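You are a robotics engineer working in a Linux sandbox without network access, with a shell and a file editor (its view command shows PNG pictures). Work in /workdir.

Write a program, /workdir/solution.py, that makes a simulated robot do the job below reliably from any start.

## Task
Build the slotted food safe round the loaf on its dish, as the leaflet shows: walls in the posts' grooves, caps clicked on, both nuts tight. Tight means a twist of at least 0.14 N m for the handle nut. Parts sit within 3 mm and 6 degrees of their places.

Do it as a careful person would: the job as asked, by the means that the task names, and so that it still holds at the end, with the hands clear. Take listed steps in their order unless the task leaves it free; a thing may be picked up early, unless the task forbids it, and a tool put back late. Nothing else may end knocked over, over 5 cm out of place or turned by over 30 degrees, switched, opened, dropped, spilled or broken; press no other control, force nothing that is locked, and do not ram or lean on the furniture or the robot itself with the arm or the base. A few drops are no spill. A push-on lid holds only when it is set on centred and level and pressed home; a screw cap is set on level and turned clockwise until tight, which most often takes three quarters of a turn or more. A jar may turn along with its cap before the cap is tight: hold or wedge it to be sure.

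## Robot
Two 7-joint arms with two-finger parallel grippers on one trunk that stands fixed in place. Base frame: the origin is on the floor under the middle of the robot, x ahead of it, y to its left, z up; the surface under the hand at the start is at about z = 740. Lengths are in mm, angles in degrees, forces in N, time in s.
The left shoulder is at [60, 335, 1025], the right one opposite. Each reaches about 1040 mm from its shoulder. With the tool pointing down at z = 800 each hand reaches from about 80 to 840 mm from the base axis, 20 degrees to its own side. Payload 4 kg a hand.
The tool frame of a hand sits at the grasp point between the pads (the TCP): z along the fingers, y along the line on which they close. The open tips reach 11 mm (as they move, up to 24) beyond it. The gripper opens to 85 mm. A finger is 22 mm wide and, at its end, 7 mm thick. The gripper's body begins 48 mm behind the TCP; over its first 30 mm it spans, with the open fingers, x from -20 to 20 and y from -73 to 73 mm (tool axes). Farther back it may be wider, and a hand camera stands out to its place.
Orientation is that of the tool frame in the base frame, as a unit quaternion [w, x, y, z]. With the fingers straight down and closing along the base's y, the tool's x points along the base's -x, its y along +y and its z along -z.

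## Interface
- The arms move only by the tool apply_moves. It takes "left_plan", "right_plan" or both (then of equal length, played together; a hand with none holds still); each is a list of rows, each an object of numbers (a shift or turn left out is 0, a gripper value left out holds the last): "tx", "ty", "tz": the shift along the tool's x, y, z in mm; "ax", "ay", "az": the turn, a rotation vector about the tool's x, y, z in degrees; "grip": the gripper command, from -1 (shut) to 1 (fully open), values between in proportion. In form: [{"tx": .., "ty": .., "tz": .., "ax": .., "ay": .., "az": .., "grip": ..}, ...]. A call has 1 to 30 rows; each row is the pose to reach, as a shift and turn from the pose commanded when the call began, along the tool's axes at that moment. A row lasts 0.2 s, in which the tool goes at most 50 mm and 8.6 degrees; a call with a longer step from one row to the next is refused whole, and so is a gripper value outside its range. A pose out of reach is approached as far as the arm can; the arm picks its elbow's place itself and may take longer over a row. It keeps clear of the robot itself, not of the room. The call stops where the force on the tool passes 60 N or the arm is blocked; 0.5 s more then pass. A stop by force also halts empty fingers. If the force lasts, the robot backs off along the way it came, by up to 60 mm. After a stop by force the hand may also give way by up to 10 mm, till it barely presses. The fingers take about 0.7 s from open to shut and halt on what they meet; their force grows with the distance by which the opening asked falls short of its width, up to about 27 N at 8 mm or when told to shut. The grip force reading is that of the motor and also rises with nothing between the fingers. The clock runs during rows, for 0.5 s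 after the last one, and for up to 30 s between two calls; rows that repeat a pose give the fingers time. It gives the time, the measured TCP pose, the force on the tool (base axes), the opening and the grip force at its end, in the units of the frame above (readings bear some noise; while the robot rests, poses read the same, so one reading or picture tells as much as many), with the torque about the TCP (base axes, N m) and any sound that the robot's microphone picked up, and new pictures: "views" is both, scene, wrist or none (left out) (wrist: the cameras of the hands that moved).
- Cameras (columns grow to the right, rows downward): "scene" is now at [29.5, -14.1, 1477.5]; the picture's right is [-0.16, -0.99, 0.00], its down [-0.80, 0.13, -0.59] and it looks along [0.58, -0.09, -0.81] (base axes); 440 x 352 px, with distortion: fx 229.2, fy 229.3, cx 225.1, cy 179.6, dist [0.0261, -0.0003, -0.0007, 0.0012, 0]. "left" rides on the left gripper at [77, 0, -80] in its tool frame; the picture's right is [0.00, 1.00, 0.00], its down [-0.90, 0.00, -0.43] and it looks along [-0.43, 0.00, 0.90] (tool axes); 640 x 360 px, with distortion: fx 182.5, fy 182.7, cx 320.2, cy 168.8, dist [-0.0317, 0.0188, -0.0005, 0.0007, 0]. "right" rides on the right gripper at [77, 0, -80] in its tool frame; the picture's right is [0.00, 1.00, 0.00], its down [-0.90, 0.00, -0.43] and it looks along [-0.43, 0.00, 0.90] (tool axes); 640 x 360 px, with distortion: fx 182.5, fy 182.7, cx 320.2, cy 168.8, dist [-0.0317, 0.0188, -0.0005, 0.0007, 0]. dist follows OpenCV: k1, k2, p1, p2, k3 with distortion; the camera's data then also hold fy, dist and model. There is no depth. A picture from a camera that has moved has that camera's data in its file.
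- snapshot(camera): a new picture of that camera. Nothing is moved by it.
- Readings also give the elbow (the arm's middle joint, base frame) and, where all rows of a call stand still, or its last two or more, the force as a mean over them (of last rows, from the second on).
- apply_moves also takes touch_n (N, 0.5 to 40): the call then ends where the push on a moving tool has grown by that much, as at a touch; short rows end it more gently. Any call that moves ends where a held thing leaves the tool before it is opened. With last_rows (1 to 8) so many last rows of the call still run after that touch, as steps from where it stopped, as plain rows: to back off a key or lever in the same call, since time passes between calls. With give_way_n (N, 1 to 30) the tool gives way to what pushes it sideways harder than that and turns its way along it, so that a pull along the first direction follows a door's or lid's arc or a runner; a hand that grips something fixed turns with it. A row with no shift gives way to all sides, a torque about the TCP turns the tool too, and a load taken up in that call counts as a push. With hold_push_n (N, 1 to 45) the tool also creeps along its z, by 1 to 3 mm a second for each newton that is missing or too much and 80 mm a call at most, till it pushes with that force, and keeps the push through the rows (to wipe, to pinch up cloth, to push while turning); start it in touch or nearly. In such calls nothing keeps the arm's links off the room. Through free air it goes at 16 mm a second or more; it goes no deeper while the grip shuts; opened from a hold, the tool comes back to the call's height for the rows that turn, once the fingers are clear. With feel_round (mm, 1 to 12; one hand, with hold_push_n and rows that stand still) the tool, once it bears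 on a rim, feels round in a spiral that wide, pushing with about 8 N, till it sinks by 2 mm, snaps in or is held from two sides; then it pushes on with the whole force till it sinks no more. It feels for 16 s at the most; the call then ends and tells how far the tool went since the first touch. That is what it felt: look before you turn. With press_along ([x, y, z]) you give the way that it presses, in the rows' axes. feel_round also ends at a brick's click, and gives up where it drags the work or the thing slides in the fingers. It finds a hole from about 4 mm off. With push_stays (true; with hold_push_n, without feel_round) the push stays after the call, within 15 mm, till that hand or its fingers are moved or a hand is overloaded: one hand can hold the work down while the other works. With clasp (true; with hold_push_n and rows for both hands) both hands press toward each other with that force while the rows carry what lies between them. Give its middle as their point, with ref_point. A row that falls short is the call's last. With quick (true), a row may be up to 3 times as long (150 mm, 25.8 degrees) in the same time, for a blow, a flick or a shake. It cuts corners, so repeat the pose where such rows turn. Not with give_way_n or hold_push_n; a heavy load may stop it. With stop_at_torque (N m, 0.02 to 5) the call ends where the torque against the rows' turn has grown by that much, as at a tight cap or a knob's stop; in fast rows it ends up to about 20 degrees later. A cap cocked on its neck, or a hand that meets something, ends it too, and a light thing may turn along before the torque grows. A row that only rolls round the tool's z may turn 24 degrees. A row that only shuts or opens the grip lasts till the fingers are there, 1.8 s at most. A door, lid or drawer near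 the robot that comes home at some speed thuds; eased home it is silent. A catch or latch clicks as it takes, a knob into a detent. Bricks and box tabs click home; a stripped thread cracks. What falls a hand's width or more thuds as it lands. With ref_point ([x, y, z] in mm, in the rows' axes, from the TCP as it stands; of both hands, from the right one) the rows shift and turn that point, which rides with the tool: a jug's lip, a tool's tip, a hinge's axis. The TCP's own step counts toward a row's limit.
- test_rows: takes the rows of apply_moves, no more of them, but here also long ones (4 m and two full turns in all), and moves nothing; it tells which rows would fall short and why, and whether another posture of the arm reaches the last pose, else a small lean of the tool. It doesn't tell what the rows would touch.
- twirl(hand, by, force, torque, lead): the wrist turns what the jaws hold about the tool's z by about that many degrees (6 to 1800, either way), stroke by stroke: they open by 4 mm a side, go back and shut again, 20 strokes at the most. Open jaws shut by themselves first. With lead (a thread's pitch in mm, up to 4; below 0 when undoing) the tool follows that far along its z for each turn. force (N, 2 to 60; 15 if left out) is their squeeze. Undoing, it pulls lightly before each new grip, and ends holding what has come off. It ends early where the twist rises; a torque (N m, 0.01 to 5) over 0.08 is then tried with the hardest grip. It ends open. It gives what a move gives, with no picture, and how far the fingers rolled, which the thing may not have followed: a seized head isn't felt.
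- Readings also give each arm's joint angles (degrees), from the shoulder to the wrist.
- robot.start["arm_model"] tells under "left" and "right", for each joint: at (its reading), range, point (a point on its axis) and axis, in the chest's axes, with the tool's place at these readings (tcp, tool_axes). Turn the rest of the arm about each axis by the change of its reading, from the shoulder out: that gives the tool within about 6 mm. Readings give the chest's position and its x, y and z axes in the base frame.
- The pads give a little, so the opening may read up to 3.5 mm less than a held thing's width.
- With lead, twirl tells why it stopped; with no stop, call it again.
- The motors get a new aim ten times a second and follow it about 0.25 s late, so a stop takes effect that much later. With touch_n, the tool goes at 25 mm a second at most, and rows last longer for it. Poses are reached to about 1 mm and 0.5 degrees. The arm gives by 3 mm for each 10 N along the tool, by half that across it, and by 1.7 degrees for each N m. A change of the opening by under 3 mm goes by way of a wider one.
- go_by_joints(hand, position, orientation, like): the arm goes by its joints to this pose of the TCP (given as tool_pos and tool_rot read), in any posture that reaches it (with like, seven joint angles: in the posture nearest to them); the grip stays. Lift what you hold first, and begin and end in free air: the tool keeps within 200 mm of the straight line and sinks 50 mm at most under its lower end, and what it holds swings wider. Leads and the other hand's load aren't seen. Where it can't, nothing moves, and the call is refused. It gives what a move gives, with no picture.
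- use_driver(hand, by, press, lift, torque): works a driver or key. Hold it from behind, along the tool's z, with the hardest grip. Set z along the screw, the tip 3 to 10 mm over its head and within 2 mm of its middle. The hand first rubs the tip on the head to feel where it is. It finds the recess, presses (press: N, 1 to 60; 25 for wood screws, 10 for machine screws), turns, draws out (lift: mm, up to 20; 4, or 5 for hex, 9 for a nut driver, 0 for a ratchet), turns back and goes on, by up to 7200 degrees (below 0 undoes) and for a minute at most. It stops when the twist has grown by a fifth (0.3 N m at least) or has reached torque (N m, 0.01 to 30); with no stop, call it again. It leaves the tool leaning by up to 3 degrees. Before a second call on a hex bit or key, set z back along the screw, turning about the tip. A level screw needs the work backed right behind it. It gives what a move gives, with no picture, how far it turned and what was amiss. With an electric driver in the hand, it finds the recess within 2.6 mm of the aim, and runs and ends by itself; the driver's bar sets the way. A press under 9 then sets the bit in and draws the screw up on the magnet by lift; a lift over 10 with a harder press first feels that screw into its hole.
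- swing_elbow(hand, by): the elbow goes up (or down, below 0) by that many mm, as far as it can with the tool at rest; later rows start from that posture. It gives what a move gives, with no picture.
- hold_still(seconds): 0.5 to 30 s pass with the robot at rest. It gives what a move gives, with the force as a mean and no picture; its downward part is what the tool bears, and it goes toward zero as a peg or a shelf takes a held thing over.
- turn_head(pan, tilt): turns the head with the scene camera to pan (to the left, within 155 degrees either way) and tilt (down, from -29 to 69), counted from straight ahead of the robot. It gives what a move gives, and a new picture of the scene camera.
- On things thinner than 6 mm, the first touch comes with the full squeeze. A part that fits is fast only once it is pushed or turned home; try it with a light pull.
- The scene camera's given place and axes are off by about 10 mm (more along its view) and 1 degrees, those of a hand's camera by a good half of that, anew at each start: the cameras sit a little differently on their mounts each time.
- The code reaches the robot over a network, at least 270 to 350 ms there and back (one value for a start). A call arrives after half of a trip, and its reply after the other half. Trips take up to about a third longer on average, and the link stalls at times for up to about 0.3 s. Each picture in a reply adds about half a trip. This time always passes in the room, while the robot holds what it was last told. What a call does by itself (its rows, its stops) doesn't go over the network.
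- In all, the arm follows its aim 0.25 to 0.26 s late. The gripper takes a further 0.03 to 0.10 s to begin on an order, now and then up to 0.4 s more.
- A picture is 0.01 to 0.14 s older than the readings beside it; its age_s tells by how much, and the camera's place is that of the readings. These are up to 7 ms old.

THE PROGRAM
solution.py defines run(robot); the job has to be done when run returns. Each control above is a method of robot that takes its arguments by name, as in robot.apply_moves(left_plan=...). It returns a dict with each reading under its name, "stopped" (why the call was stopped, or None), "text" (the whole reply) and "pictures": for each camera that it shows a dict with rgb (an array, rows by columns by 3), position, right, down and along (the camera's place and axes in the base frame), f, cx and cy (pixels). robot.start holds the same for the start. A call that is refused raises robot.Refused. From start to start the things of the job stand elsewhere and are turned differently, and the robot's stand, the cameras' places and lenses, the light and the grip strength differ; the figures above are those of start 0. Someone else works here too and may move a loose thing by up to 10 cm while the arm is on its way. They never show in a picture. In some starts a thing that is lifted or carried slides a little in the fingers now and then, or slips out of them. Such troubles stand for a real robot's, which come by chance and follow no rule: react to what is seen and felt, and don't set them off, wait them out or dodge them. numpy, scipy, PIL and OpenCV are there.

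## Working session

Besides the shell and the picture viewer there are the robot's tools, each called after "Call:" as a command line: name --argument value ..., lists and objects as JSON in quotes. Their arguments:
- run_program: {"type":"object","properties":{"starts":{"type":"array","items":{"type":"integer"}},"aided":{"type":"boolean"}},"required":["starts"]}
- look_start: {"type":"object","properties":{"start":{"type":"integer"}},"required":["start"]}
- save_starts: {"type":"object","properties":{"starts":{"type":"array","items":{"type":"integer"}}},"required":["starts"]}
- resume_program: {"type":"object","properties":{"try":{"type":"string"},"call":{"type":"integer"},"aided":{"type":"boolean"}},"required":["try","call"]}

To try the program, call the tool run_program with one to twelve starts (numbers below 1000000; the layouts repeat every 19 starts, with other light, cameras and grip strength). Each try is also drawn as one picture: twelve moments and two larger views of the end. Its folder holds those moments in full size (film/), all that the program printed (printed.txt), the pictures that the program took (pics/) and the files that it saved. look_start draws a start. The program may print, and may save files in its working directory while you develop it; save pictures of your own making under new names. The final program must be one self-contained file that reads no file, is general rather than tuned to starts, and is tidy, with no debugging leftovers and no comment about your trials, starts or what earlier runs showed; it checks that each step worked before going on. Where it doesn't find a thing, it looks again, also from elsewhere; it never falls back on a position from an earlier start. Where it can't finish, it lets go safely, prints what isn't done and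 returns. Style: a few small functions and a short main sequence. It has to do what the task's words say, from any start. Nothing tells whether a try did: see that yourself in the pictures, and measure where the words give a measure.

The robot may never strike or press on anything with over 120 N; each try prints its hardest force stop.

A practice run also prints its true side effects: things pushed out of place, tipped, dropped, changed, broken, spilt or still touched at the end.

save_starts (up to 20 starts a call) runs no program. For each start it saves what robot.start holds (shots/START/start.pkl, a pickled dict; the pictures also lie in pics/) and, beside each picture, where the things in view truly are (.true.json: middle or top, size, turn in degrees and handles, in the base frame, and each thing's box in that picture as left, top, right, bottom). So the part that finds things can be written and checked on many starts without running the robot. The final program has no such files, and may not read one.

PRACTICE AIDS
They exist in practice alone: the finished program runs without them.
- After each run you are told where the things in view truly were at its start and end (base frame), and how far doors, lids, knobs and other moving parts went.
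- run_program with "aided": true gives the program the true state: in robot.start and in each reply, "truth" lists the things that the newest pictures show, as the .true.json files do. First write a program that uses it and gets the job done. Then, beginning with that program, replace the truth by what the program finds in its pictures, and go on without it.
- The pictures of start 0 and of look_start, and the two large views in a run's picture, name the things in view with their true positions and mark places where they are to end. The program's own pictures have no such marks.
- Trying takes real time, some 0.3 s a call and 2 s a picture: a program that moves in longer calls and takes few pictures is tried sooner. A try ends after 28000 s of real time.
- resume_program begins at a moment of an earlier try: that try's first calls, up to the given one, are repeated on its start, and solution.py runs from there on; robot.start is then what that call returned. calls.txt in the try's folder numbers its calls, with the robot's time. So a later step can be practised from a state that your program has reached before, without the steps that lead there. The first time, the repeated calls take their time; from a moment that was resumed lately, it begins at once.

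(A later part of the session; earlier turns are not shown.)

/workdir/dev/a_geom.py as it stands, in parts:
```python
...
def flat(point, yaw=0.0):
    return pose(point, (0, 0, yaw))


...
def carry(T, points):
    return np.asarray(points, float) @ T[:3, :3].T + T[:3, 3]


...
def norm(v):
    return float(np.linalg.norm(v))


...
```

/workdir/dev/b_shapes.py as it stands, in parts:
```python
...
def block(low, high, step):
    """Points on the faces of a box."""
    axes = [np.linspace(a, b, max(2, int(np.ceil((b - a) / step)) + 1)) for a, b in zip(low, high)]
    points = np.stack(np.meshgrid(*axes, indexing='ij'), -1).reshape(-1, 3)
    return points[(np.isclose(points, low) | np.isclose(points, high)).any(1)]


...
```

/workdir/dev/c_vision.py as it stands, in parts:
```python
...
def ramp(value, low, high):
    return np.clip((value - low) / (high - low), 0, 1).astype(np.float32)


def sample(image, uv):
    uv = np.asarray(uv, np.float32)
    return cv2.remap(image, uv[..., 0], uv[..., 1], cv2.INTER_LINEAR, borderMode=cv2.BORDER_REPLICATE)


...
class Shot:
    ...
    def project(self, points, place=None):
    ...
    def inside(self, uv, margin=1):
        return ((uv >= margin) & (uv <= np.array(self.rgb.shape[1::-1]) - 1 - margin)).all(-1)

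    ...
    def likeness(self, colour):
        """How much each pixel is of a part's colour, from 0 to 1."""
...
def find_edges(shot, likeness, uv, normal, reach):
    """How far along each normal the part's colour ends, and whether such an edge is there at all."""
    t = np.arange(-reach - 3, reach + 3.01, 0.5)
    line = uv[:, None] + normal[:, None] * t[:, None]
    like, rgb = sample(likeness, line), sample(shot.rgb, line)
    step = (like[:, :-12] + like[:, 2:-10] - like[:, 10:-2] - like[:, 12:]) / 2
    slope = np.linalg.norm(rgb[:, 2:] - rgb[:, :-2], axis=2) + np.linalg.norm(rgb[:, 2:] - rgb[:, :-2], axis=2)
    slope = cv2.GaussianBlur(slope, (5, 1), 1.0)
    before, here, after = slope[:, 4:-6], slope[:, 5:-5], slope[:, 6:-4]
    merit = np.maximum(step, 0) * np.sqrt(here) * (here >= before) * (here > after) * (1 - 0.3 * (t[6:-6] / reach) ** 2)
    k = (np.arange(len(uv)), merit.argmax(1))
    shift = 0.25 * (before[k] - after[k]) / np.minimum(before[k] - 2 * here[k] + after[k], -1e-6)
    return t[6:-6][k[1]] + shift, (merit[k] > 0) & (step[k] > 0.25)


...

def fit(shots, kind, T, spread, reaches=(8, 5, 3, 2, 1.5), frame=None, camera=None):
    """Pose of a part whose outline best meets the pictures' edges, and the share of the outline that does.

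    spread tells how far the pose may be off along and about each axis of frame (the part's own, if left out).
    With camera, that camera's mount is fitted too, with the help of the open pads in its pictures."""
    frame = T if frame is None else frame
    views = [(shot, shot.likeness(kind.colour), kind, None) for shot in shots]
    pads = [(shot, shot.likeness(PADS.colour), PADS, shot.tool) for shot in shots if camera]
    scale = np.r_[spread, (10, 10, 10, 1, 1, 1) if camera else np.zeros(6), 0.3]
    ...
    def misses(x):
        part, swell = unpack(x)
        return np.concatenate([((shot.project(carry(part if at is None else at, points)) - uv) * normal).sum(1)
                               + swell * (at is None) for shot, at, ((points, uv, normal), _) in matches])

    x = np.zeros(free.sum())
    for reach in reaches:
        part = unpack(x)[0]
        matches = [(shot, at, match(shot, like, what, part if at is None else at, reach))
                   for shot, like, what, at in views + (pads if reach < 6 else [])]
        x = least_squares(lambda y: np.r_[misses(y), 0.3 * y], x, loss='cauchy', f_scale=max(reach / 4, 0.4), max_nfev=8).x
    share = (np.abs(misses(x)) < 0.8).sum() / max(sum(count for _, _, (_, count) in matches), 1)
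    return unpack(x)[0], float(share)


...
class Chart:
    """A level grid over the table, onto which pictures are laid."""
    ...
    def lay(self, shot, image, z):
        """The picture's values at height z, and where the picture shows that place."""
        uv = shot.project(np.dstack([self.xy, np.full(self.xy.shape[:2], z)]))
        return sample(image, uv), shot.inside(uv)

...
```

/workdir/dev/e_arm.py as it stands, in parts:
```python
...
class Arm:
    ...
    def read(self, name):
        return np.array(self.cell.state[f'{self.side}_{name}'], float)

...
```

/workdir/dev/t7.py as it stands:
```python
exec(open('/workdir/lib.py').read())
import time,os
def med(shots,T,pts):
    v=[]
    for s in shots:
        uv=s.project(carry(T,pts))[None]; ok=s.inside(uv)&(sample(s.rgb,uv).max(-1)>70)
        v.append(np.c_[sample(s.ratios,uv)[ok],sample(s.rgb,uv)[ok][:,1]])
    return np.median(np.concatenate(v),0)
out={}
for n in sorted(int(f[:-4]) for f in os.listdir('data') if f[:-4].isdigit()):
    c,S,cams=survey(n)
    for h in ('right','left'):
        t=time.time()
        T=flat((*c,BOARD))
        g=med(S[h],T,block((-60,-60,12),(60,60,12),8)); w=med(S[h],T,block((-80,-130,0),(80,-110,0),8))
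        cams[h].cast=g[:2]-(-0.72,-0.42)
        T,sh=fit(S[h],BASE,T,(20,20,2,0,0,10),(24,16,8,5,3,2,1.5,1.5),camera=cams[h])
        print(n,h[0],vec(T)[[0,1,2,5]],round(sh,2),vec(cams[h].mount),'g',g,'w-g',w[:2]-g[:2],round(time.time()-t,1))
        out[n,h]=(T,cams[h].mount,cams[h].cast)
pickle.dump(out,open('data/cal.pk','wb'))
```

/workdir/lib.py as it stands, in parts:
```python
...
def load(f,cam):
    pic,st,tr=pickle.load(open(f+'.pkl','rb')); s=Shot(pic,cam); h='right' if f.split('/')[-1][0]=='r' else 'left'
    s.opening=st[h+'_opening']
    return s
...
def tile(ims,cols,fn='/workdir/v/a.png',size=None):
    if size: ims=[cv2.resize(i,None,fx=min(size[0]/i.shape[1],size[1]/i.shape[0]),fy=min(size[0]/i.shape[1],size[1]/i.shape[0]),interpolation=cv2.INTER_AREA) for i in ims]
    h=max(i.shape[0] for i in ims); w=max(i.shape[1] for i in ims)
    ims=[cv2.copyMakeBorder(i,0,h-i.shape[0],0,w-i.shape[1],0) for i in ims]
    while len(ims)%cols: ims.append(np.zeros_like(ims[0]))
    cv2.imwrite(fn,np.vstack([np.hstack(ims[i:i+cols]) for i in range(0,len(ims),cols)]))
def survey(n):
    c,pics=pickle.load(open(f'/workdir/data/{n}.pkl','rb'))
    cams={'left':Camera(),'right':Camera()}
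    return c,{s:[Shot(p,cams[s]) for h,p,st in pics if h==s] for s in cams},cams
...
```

```bash
cd /workdir && python3 - <<'E'
s=open('dev/c_vision.py').read()
s=s.replace("    slope = np.linalg.norm(rgb[:, 2:] - rgb[:, :-2], axis=2) + np.linalg.norm(rgb[:, 2:] - rgb[:, :-2], axis=2)\n    slope = cv2.GaussianBlur(slope, (5, 1), 1.0)\n",
"    slope = cv2.GaussianBlur(np.linalg.norm(rgb[:, 2:] - rgb[:, :-2], axis=2), (5, 1), 1.0)\n")
s=s.replace("""        x = least_squares(lambda y: np.r_[misses(y), 0.3 * y], x, loss='cauchy', f_scale=max(reach / 4, 0.4), max_nfev=8).x
""","""        x = least_squares(lambda y: np.r_[tamed(misses(y), max(reach / 4, 0.4)), 0.5 * y], x, max_nfev=8).x
""")
s=s.replace("def fit(shots",'''def tamed(miss, scale):
    """Misses as they count in a sum of squares: large ones hardly more than small ones."""
    return np.sign(miss) * scale * np.sqrt(np.log1p((miss / scale) ** 2))


def fit(shots''')
open('dev/c_vision.py','w').write(s)
s=open('dev/t7.py').read()
s=s.replace("(20,20,2,0,0,10)","(20,20,0,0,0,10)").replace("(-0.72,-0.42)","(-0.66,-0.40)").replace(",'g',g,'w-g',w[:2]-g[:2],round(time.time()-t,1)","")
open('dev/t7.py','w').write(s)
E
cat >> lib.py <<'E'
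def calibrated(n):
    c,S,cams=survey(n); cal=pickle.load(open('/workdir/data/cal.pk','rb'))
    for h in cams: T,cams[h].mount,cams[h].cast=cal[n,h]
    return T,S['right']+S['left']
import os
ALL=sorted(int(f[:-4]) for f in os.listdir('/workdir/data') if f[:-4].isdigit())
E
python3 dev/t7.py | paste - - | cut -c1-170
python3 - <<'E'
exec(open('/workdir/lib.py').read())
T,shots=calibrated(15)
ch=Chart(T[:2,3]+(-20,0),(300,560),2)
def cons(col,z):
    a=0;b=0
    for s in shots:
        if col=='ridge':
            g=np.log(s.rgb.min(-1)+20); l=ramp(cv2.morphologyEx(g,cv2.MORPH_TOPHAT,np.ones((7,7))),0.05,0.4)*s.likeness('white')
        else: l=s.likeness(col)
        w=np.maximum(l,ramp(s.rgb.max(-1),50,80))
        v,ins=ch.lay(s,np.dstack([l,w]),z); a=a+v[...,0]*ins; b=b+v[...,1]*ins
    return a/(b+0.3)
ims=[(cons(c,z)[::-1,::-1]*255).astype(np.uint8) for c,z in (('green',753),('green',790),('green',825),('yellow',751),('white',754),('ridge',833),('brown',770),('white',800),('white',900))]
tile(ims,3)
E
```

```text
0 r [ 621.58 -169.79  750.      0.25] 0.67 [-3.38 -0.06  1.69  0.32  0.32 -0.3 ]	0 l [ 621.59 -169.64  750.     -0.03] 0.63 [ 1.15  1.19  5.67  0.45  0.26 -0.19]
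1 r [522.1  -69.68 750.     0.13] 0.64 [ -3.42   6.94 -12.71   0.12   0.33  -0.08]	1 l [522.7  -69.3  750.    -0.06] 0.64 [-3.42  1.77 -4.19  0.1   0.16 -0.45]
2 r [572.18 -70.59 750.     0.16] 0.65 [-1.71  3.43  6.91 -0.42 -0.16  0.13]	2 l [572.28 -70.64 750.    -0.06] 0.66 [-3.73 -0.25  1.12 -0.05 -0.21 -0.41]
3 r [521.97 -69.56 750.     0.14] 0.66 [ 0.4   3.34  0.95  0.04 -0.28 -0.3 ]	3 l [522.66 -69.47 750.    -0.02] 0.62 [ 4.95  3.37  5.07  0.35 -0.22  0.1 ]
4 r [471.92 -19.52 750.     0.19] 0.65 [-0.57 -5.56  3.58  0.45  0.77 -0.52]	4 l [472.04 -19.99 750.    -0.13] 0.66 [ 2.94 -3.95 -5.9   0.09 -0.05  0.26]
5 r [ 522.55 -169.71  750.      0.21] 0.65 [ 1.33 -1.57  5.96  0.25 -0.25 -0.03]	5 l [ 522.14 -169.83  750.     -0.06] 0.61 [ 3.41  2.61 -0.88 -0.51  0.57 -0.24]
6 r [571.68 -70.   750.     0.12] 0.66 [-0.82  1.72  4.05  0.15  0.01  0.14]	6 l [572.28 -69.72 750.    -0.12] 0.61 [ 2.41 -0.86 10.45 -0.08  0.25 -0.22]
7 r [471.91 -70.07 750.     0.07] 0.66 [ 2.56 -2.95 -4.32 -0.27  0.06 -0.12]	7 l [472.02 -70.06 750.    -0.04] 0.64 [-2.33 -4.13  5.2  -0.56  0.05  0.5 ]
8 r [571.62 -19.7  750.     0.07] 0.66 [ 0.56  5.78 -4.94 -0.   -0.26  0.43]	8 l [571.95 -19.26 750.     0.03] 0.61 [ 2.41 -2.14  4.47 -0.08 -0.04 -0.58]
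9 r [472.06 -70.23 750.     0.15] 0.67 [-3.05 -0.34 -2.34 -0.36 -0.46  0.2 ]	9 l [472.53 -70.37 750.    -0.13] 0.64 [ 2.7   2.93 -8.48  0.05 -0.18 -0.56]
10 r [521.92 -69.93 750.     0.2 ] 0.63 [ 3.48  0.8   7.36 -0.18  0.26  0.57]	10 l [522.29 -69.28 750.    -0.12] 0.65 [ 2.53  0.43 -5.52  0.46 -0.23  0.3 ]
11 r [521.27 -70.08 750.     0.19] 0.68 [-0.23 -2.74 -3.18 -0.24  0.51 -0.05]	11 l [521.52 -70.36 750.     0.14] 0.65 [ 1.94  0.02 -2.08 -0.21 -0.44  0.41]
12 r [ 571.96 -121.12  750.      0.11] 0.67 [ 2.86  1.34  1.32 -0.35 -0.18  0.23]	12 l [ 571.71 -120.94  750.      0.03] 0.63 [ 0.14 -2.96 13.64 -0.22 -0.33 -0.03]
14 r [520.89 -70.06 750.     0.22] 0.63 [ 5.89 -6.52  2.5  -0.02  0.02 -0.21]	14 l [521.63 -70.29 750.    -0.04] 0.63 [-2.77  1.99  5.78  0.16 -0.29  0.46]
15 r [522.15 -70.21 750.     0.09] 0.68 [ 0.79 -0.62 -2.53 -0.42  0.15 -0.05]	15 l [521.8  -70.31 750.    -0.03] 0.63 [ 3.83  0.35  0.56  0.34 -0.44 -0.35]
16 r [521.89 -69.78 750.     0.18] 0.66 [-2.61 -7.14 -4.46  0.06  0.78  0.06]	16 l [522.04 -69.84 750.     0.03] 0.6 [ -2.63   0.96 -12.12  -0.06  -0.56   0.16]
17 r [521.74 -20.16 750.     0.1 ] 0.64 [ 5.03 -1.62  8.3  -0.2  -0.11 -0.41]	17 l [521.7  -19.56 750.     0.03] 0.62 [ 1.23  2.5  -6.04 -0.6   0.27 -0.65]
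18 r [ 472.64 -120.27  750.      0.27] 0.63 [ 1.41 -7.22 11.26 -0.06 -0.04 -0.52]	18 l [ 472.9  -121.13  750.      0.02] 0.63 [-2.85 -0.43  6.43  0.74 -0.38 -0.45]
32 r [522.37 -70.12 750.     0.22] 0.67 [-2.5   0.45  2.14  0.5  -0.07 -0.36]	32 l [522.07 -70.32 750.    -0.04] 0.63 [ 2.8   5.2  -2.11 -0.26 -0.25  0.43]
42 r [471.05 -20.25 750.     0.08] 0.65 [-3.73  0.27  1.51 -0.33 -0.08  0.25]	42 l [471.61 -20.71 750.    -0.11] 0.61 [ 2.92  3.88 11.4  -0.04  0.3  -0.29]
```

View /workdir/v/a.png

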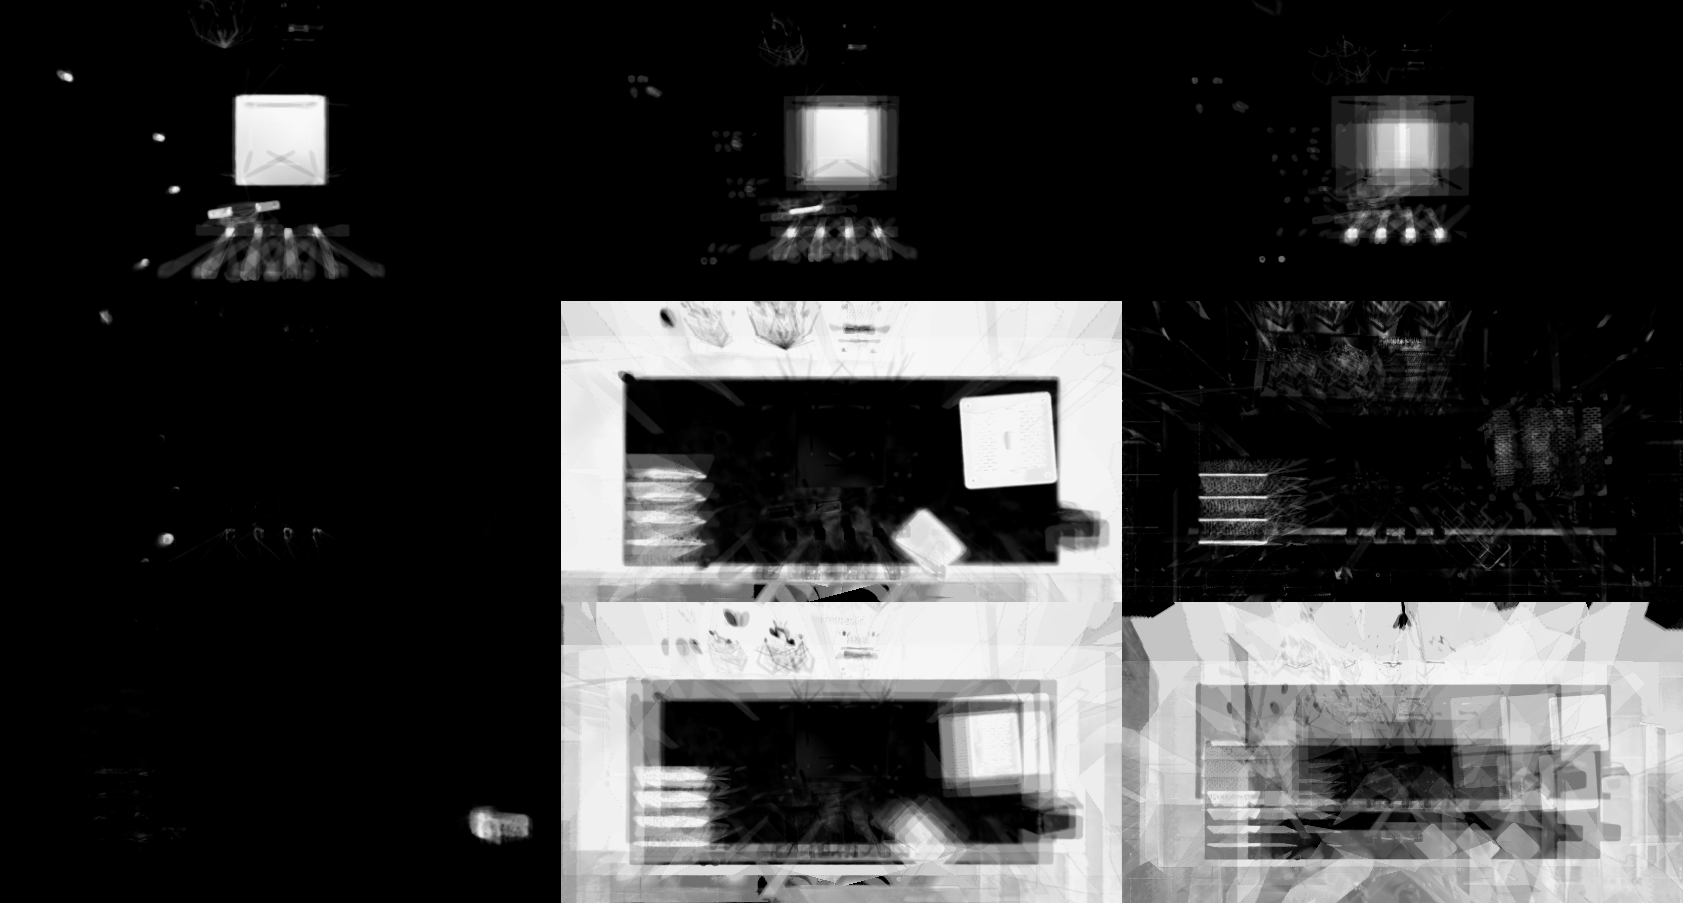

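```bash
cd /workdir && cat > dev/t8.py <<'E'
exec(open('/workdir/lib.py').read())
import json
def truth(n):
    out={}
    for f in glob.glob(f'shots/{n}/pics/*.true.json'):
        d=json.load(open(f))
        for t in (d if isinstance(d,list) else d['things']): out[(t['name'],tuple(t['middle']))]=t
    return list(out.values())
def px(shots,T,pts):
    v=[]
    for s in shots:
        uv=s.project(carry(T,pts))[None]; c=sample(s.rgb,uv); ok=s.inside(uv)&(c.max(-1)>90)
        v.append(np.c_[sample(s.ratios,uv)[ok]-s.camera.cast,c[ok][:,1]])
    return np.concatenate(v)
if __name__=='__main__':
  print(truth(0)[0])
  for n in ALL:
    T,shots=calibrated(n); tr=truth(n)
    for sh in (shots[:6],shots[6:]):
        tab=px(sh,T,np.r_[block((140,-500,-10),(160,480,-10),8),block((-200,450,-10),(160,490,-10),8),block((-200,-520,-10),(160,-490,-10),8)])
        o=[np.percentile(tab,[10,50,90],axis=0)]
        for name,pts in (('slotted roof',np.r_[block((-80,-85,-7),(80,-72,-7),5),block((-80,72,-7),(80,85,-7),5)]),('cake dish',block((-50,-35,4),(50,35,4),5))):
            t=[t for t in tr if t['name']==name]
            if t:
                k=[k for k in t[0] if 'turn' in k or 'yaw' in k][0]
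                o.append(np.percentile(px(sh,flat(t[0]['middle'],t[0][k]),pts),[10,50,90],axis=0))
        print(n,' | '.join(' '.join('%5.2f'%v for v in a[:,0])+' ;'+' '.join('%5.2f'%v for v in a[:,1])+' ;'+' '.join('%3d'%v for v in a[:,2]) for a in o))
E
python3 dev/t8.py | head -30
```

```text
Traceback (most recent call last):
  File "/workdir/dev/t8.py", line 16, in <module>
    print(truth(0)[0])
          ~~~~~^^^
  File "/workdir/dev/t8.py", line 7, in truth
    for t in (d if isinstance(d,list) else d['things']): out[(t['name'],tuple(t['middle']))]=t
                                                                              ~^^^^^^^^^^
KeyError: 'middle'
```

```bash
cd /workdir && head -c 700 shots/0/pics/000_scene.true.json
```

```text
{"time_s": 0.0, "things": [{"name": "cake dish", "centre": [427.0, -325.0, 758.0], "size": [116.0, 84.0, 16.0], "yaw": 8.0, "tilt": 0, "foot_top_z": [750.0, 766.0], "box": [273, 179, 305, 210]}, {"name": "carrot cake loaf", "centre": [422.0, -490.0, 770.0], "size": [96.0, 52.0, 40.0], "yaw": -82.0, "tilt": 0, "foot_top_z": [750.0, 790.0], "box": [316, 176, 347, 197]}, {"name": "corner post", "centre": [437.0, -70.0, 792.0], "size": [20.0, 20.0, 85.0], "yaw": -90.0, "tilt": 0, "foot_top_z": [750.0, 835.0], "box": [218, 188, 225, 206]}, {"name": "corner post", "centre": [437.0, -128.0, 792.0], "size": [20.0, 20.0, 85.0], "yaw": -180.0, "tilt": 0, "foot_top_z": [750.0, 835.0], "box": [234, 186,
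```

```bash
cd /workdir && sed -i "s/'middle'/'centre'/g" dev/t8.py && python3 dev/t8.py | sed -n '2,41p' | awk 'NR%2==1 || NR>26'
```

```text
0 -0.10 -0.09 -0.05 ;-0.13 -0.10 -0.09 ;117 165 179 |  0.01  0.02  0.04 ;-0.09 -0.07 -0.06 ;163 228 254 |  0.01  0.01  0.06 ;-0.08 -0.07 -0.07 ;196 251 255
1 -0.09 -0.08 -0.06 ;-0.12 -0.09 -0.08 ;115 164 181 |  0.01  0.03  0.04 ;-0.07 -0.05 -0.04 ;165 215 252 | -0.00  0.01  0.02 ;-0.06 -0.05 -0.02 ;165 245 255
2 -0.09 -0.08 -0.03 ;-0.13 -0.10 -0.09 ;120 162 177 | -0.00  0.01  0.03 ;-0.07 -0.05 -0.04 ;162 214 241 | -0.04 -0.01  0.01 ;-0.07 -0.04 -0.03 ;168 238 251
3 -0.09 -0.08  0.03 ;-0.14 -0.09 -0.08 ;103 144 160 |  0.00  0.02  0.04 ;-0.07 -0.04 -0.03 ;139 203 236 | -0.02 -0.00  0.02 ;-0.06 -0.04 -0.02 ;146 224 250
4 -0.09 -0.08 -0.05 ;-0.11 -0.09 -0.08 ;113 145 163 |  0.01  0.02  0.04 ;-0.06 -0.04 -0.03 ;161 217 237 |  0.00  0.01  0.02 ;-0.05 -0.04 -0.03 ;173 225 242
5 -0.05 -0.04  0.02 ;-0.11 -0.08 -0.07 ;111 156 175 |  0.06  0.07  0.09 ;-0.06 -0.04 -0.03 ;149 210 241 |  0.06  0.06  0.07 ;-0.06 -0.05 -0.04 ;134 184 252
6 -0.07 -0.07  0.01 ;-0.13 -0.08 -0.07 ;114 169 187 | -0.02  0.03  0.05 ;-0.05 -0.03  0.00 ;170 232 254 | -0.02  0.00  0.04 ;-0.06 -0.02  0.02 ;147 247 255
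7 -0.11 -0.10 -0.03 ;-0.13 -0.09 -0.07 ;113 155 174 | -0.02  0.00  0.02 ;-0.06 -0.04 -0.02 ;176 214 241 | -0.02 -0.00  0.01 ;-0.06 -0.05 -0.03 ;145 192 228
8 -0.07 -0.06  0.05 ;-0.11 -0.08 -0.07 ;103 140 158 |  0.04  0.04  0.06 ;-0.06 -0.04 -0.03 ;143 186 218 |  0.03  0.03  0.04 ;-0.05 -0.04 -0.03 ;153 208 229
9 -0.08 -0.07 -0.03 ;-0.11 -0.08 -0.07 ;118 169 181 |  0.01  0.03  0.05 ;-0.06 -0.04 -0.03 ;163 211 245 | -0.03 -0.01  0.02 ;-0.04 -0.02  0.01 ;196 251 255
10 -0.09 -0.08 -0.02 ;-0.12 -0.09 -0.08 ;115 158 174 |  0.01  0.02  0.03 ;-0.06 -0.04 -0.02 ;174 216 243 | -0.01  0.01  0.02 ;-0.05 -0.02  0.00 ;177 241 254
11 -0.09 -0.08 -0.04 ;-0.12 -0.09 -0.07 ;112 150 167 | -0.01  0.02  0.04 ;-0.06 -0.04 -0.01 ;157 187 236 | -0.06 -0.02  0.02 ;-0.06 -0.01  0.04 ;146 237 252
12 -0.08 -0.07 -0.03 ;-0.12 -0.10 -0.09 ;124 164 180 |  0.04  0.04  0.06 ;-0.08 -0.06 -0.05 ;187 224 249 |  0.03  0.04  0.08 ;-0.08 -0.06 -0.05 ;164 235 254
14 -0.09 -0.08 -0.04 ;-0.13 -0.10 -0.09 ;117 169 185 | -0.02  0.02  0.03 ;-0.08 -0.05 -0.03 ;164 227 249 | -0.05 -0.00  0.02 ;-0.07 -0.04  0.02 ;171 242 255
14 -0.07 -0.06  0.00 ;-0.12 -0.09 -0.08 ;120 155 181 |  0.03  0.04  0.05 ;-0.05 -0.04 -0.03 ;194 223 243 |  0.02  0.03  0.04 ;-0.06 -0.03 -0.01 ;168 232 249
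15 -0.09 -0.08 -0.00 ;-0.13 -0.09 -0.08 ;108 159 184 | -0.18 -0.03  0.03 ;-0.06 -0.04 -0.00 ;153 216 253 | -0.19 -0.12  0.01 ;-0.06 -0.01  0.09 ;157 239 254
15 -0.08 -0.07 -0.02 ;-0.12 -0.09 -0.07 ;108 153 172 |  0.01  0.02  0.04 ;-0.06 -0.04 -0.02 ;161 212 225 | -0.03 -0.02  0.02 ;-0.07 -0.00  0.03 ;153 237 253
16 -0.08 -0.07 -0.03 ;-0.12 -0.09 -0.08 ;113 155 177 |  0.02  0.03  0.04 ;-0.06 -0.05 -0.03 ;161 209 238 |  0.01  0.02  0.03 ;-0.07 -0.04 -0.00 ;148 233 254
16 -0.08 -0.07  0.00 ;-0.14 -0.09 -0.07 ;113 150 182 |  0.03  0.04  0.05 ;-0.06 -0.05 -0.04 ;160 191 228 | -0.05 -0.00  0.03 ;-0.06 -0.03  0.03 ;164 232 255
17 -0.08 -0.08 -0.02 ;-0.12 -0.09 -0.09 ;108 155 167 |  0.02  0.03  0.04 ;-0.07 -0.05 -0.05 ;162 216 233 |  0.01  0.02  0.02 ;-0.06 -0.06 -0.05 ;167 230 248
17 -0.06 -0.06  0.01 ;-0.12 -0.09 -0.08 ;112 148 165 |  0.04  0.04  0.06 ;-0.06 -0.05 -0.04 ;202 219 244 |  0.03  0.04  0.04 ;-0.07 -0.05 -0.05 ;142 227 239
18 -0.07 -0.06 -0.02 ;-0.12 -0.09 -0.08 ;115 161 183 |  0.02  0.04  0.05 ;-0.07 -0.05 -0.03 ;159 213 248 |  0.00  0.03  0.04 ;-0.07 -0.04 -0.02 ;139 226 253
18 -0.08 -0.08 -0.02 ;-0.12 -0.09 -0.08 ;115 160 175 |  0.01  0.02  0.04 ;-0.06 -0.04 -0.03 ;198 236 249 |  0.00  0.01  0.02 ;-0.08 -0.04 -0.03 ;148 238 253
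32 -0.10 -0.09 -0.01 ;-0.13 -0.10 -0.09 ;114 163 187 | -0.04  0.01  0.03 ;-0.08 -0.06 -0.04 ;155 213 254 | -0.04 -0.02  0.01 ;-0.08 -0.05 -0.03 ;128 240 254
32 -0.06 -0.05  0.03 ;-0.12 -0.09 -0.07 ;105 140 163 |  0.02  0.04  0.06 ;-0.06 -0.04 -0.03 ;146 197 214 |  0.01  0.02  0.04 ;-0.06 -0.03 -0.03 ;159 211 231
42 -0.10 -0.09 -0.05 ;-0.12 -0.09 -0.08 ;121 162 181 |  0.02  0.03  0.04 ;-0.07 -0.05 -0.05 ;182 231 254 |  0.01  0.01  0.03 ;-0.06 -0.05 -0.05 ;183 234 254
42 -0.07 -0.05  0.01 ;-0.12 -0.09 -0.08 ;121 160 181 |  0.05  0.06  0.07 ;-0.09 -0.05 -0.04 ;217 230 251 |  0.04  0.05  0.08 ;-0.10 -0.07 -0.05 ;186 242 254
```

```bash
cd /workdir && python3 - <<'E'
exec(open('/workdir/lib.py').read())
ims=[]
for n,h,k,p in ((15,'left',3,(380,270,770)),(18,'left',2,(330,220,770)),(15,'left',2,(380,270,770)),(15,'left',5,(380,270,770)),(15,'left',1,(740,200,770)),(15,'left',3,(740,100,770))):
    T,shots=calibrated(n); s=shots[k+6*(h=='left')]
    u=s.project(np.array([p],float))[0].astype(int); u=np.clip(u,(80,60),(560,300))
    ims.append(cv2.resize(s.rgb[u[1]-60:u[1]+60,u[0]-80:u[0]+80].astype(np.uint8)[::-1,::-1,::-1],None,fx=4,fy=4,interpolation=cv2.INTER_CUBIC))
tile(ims,3)
E
```

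```text
(no output)
```

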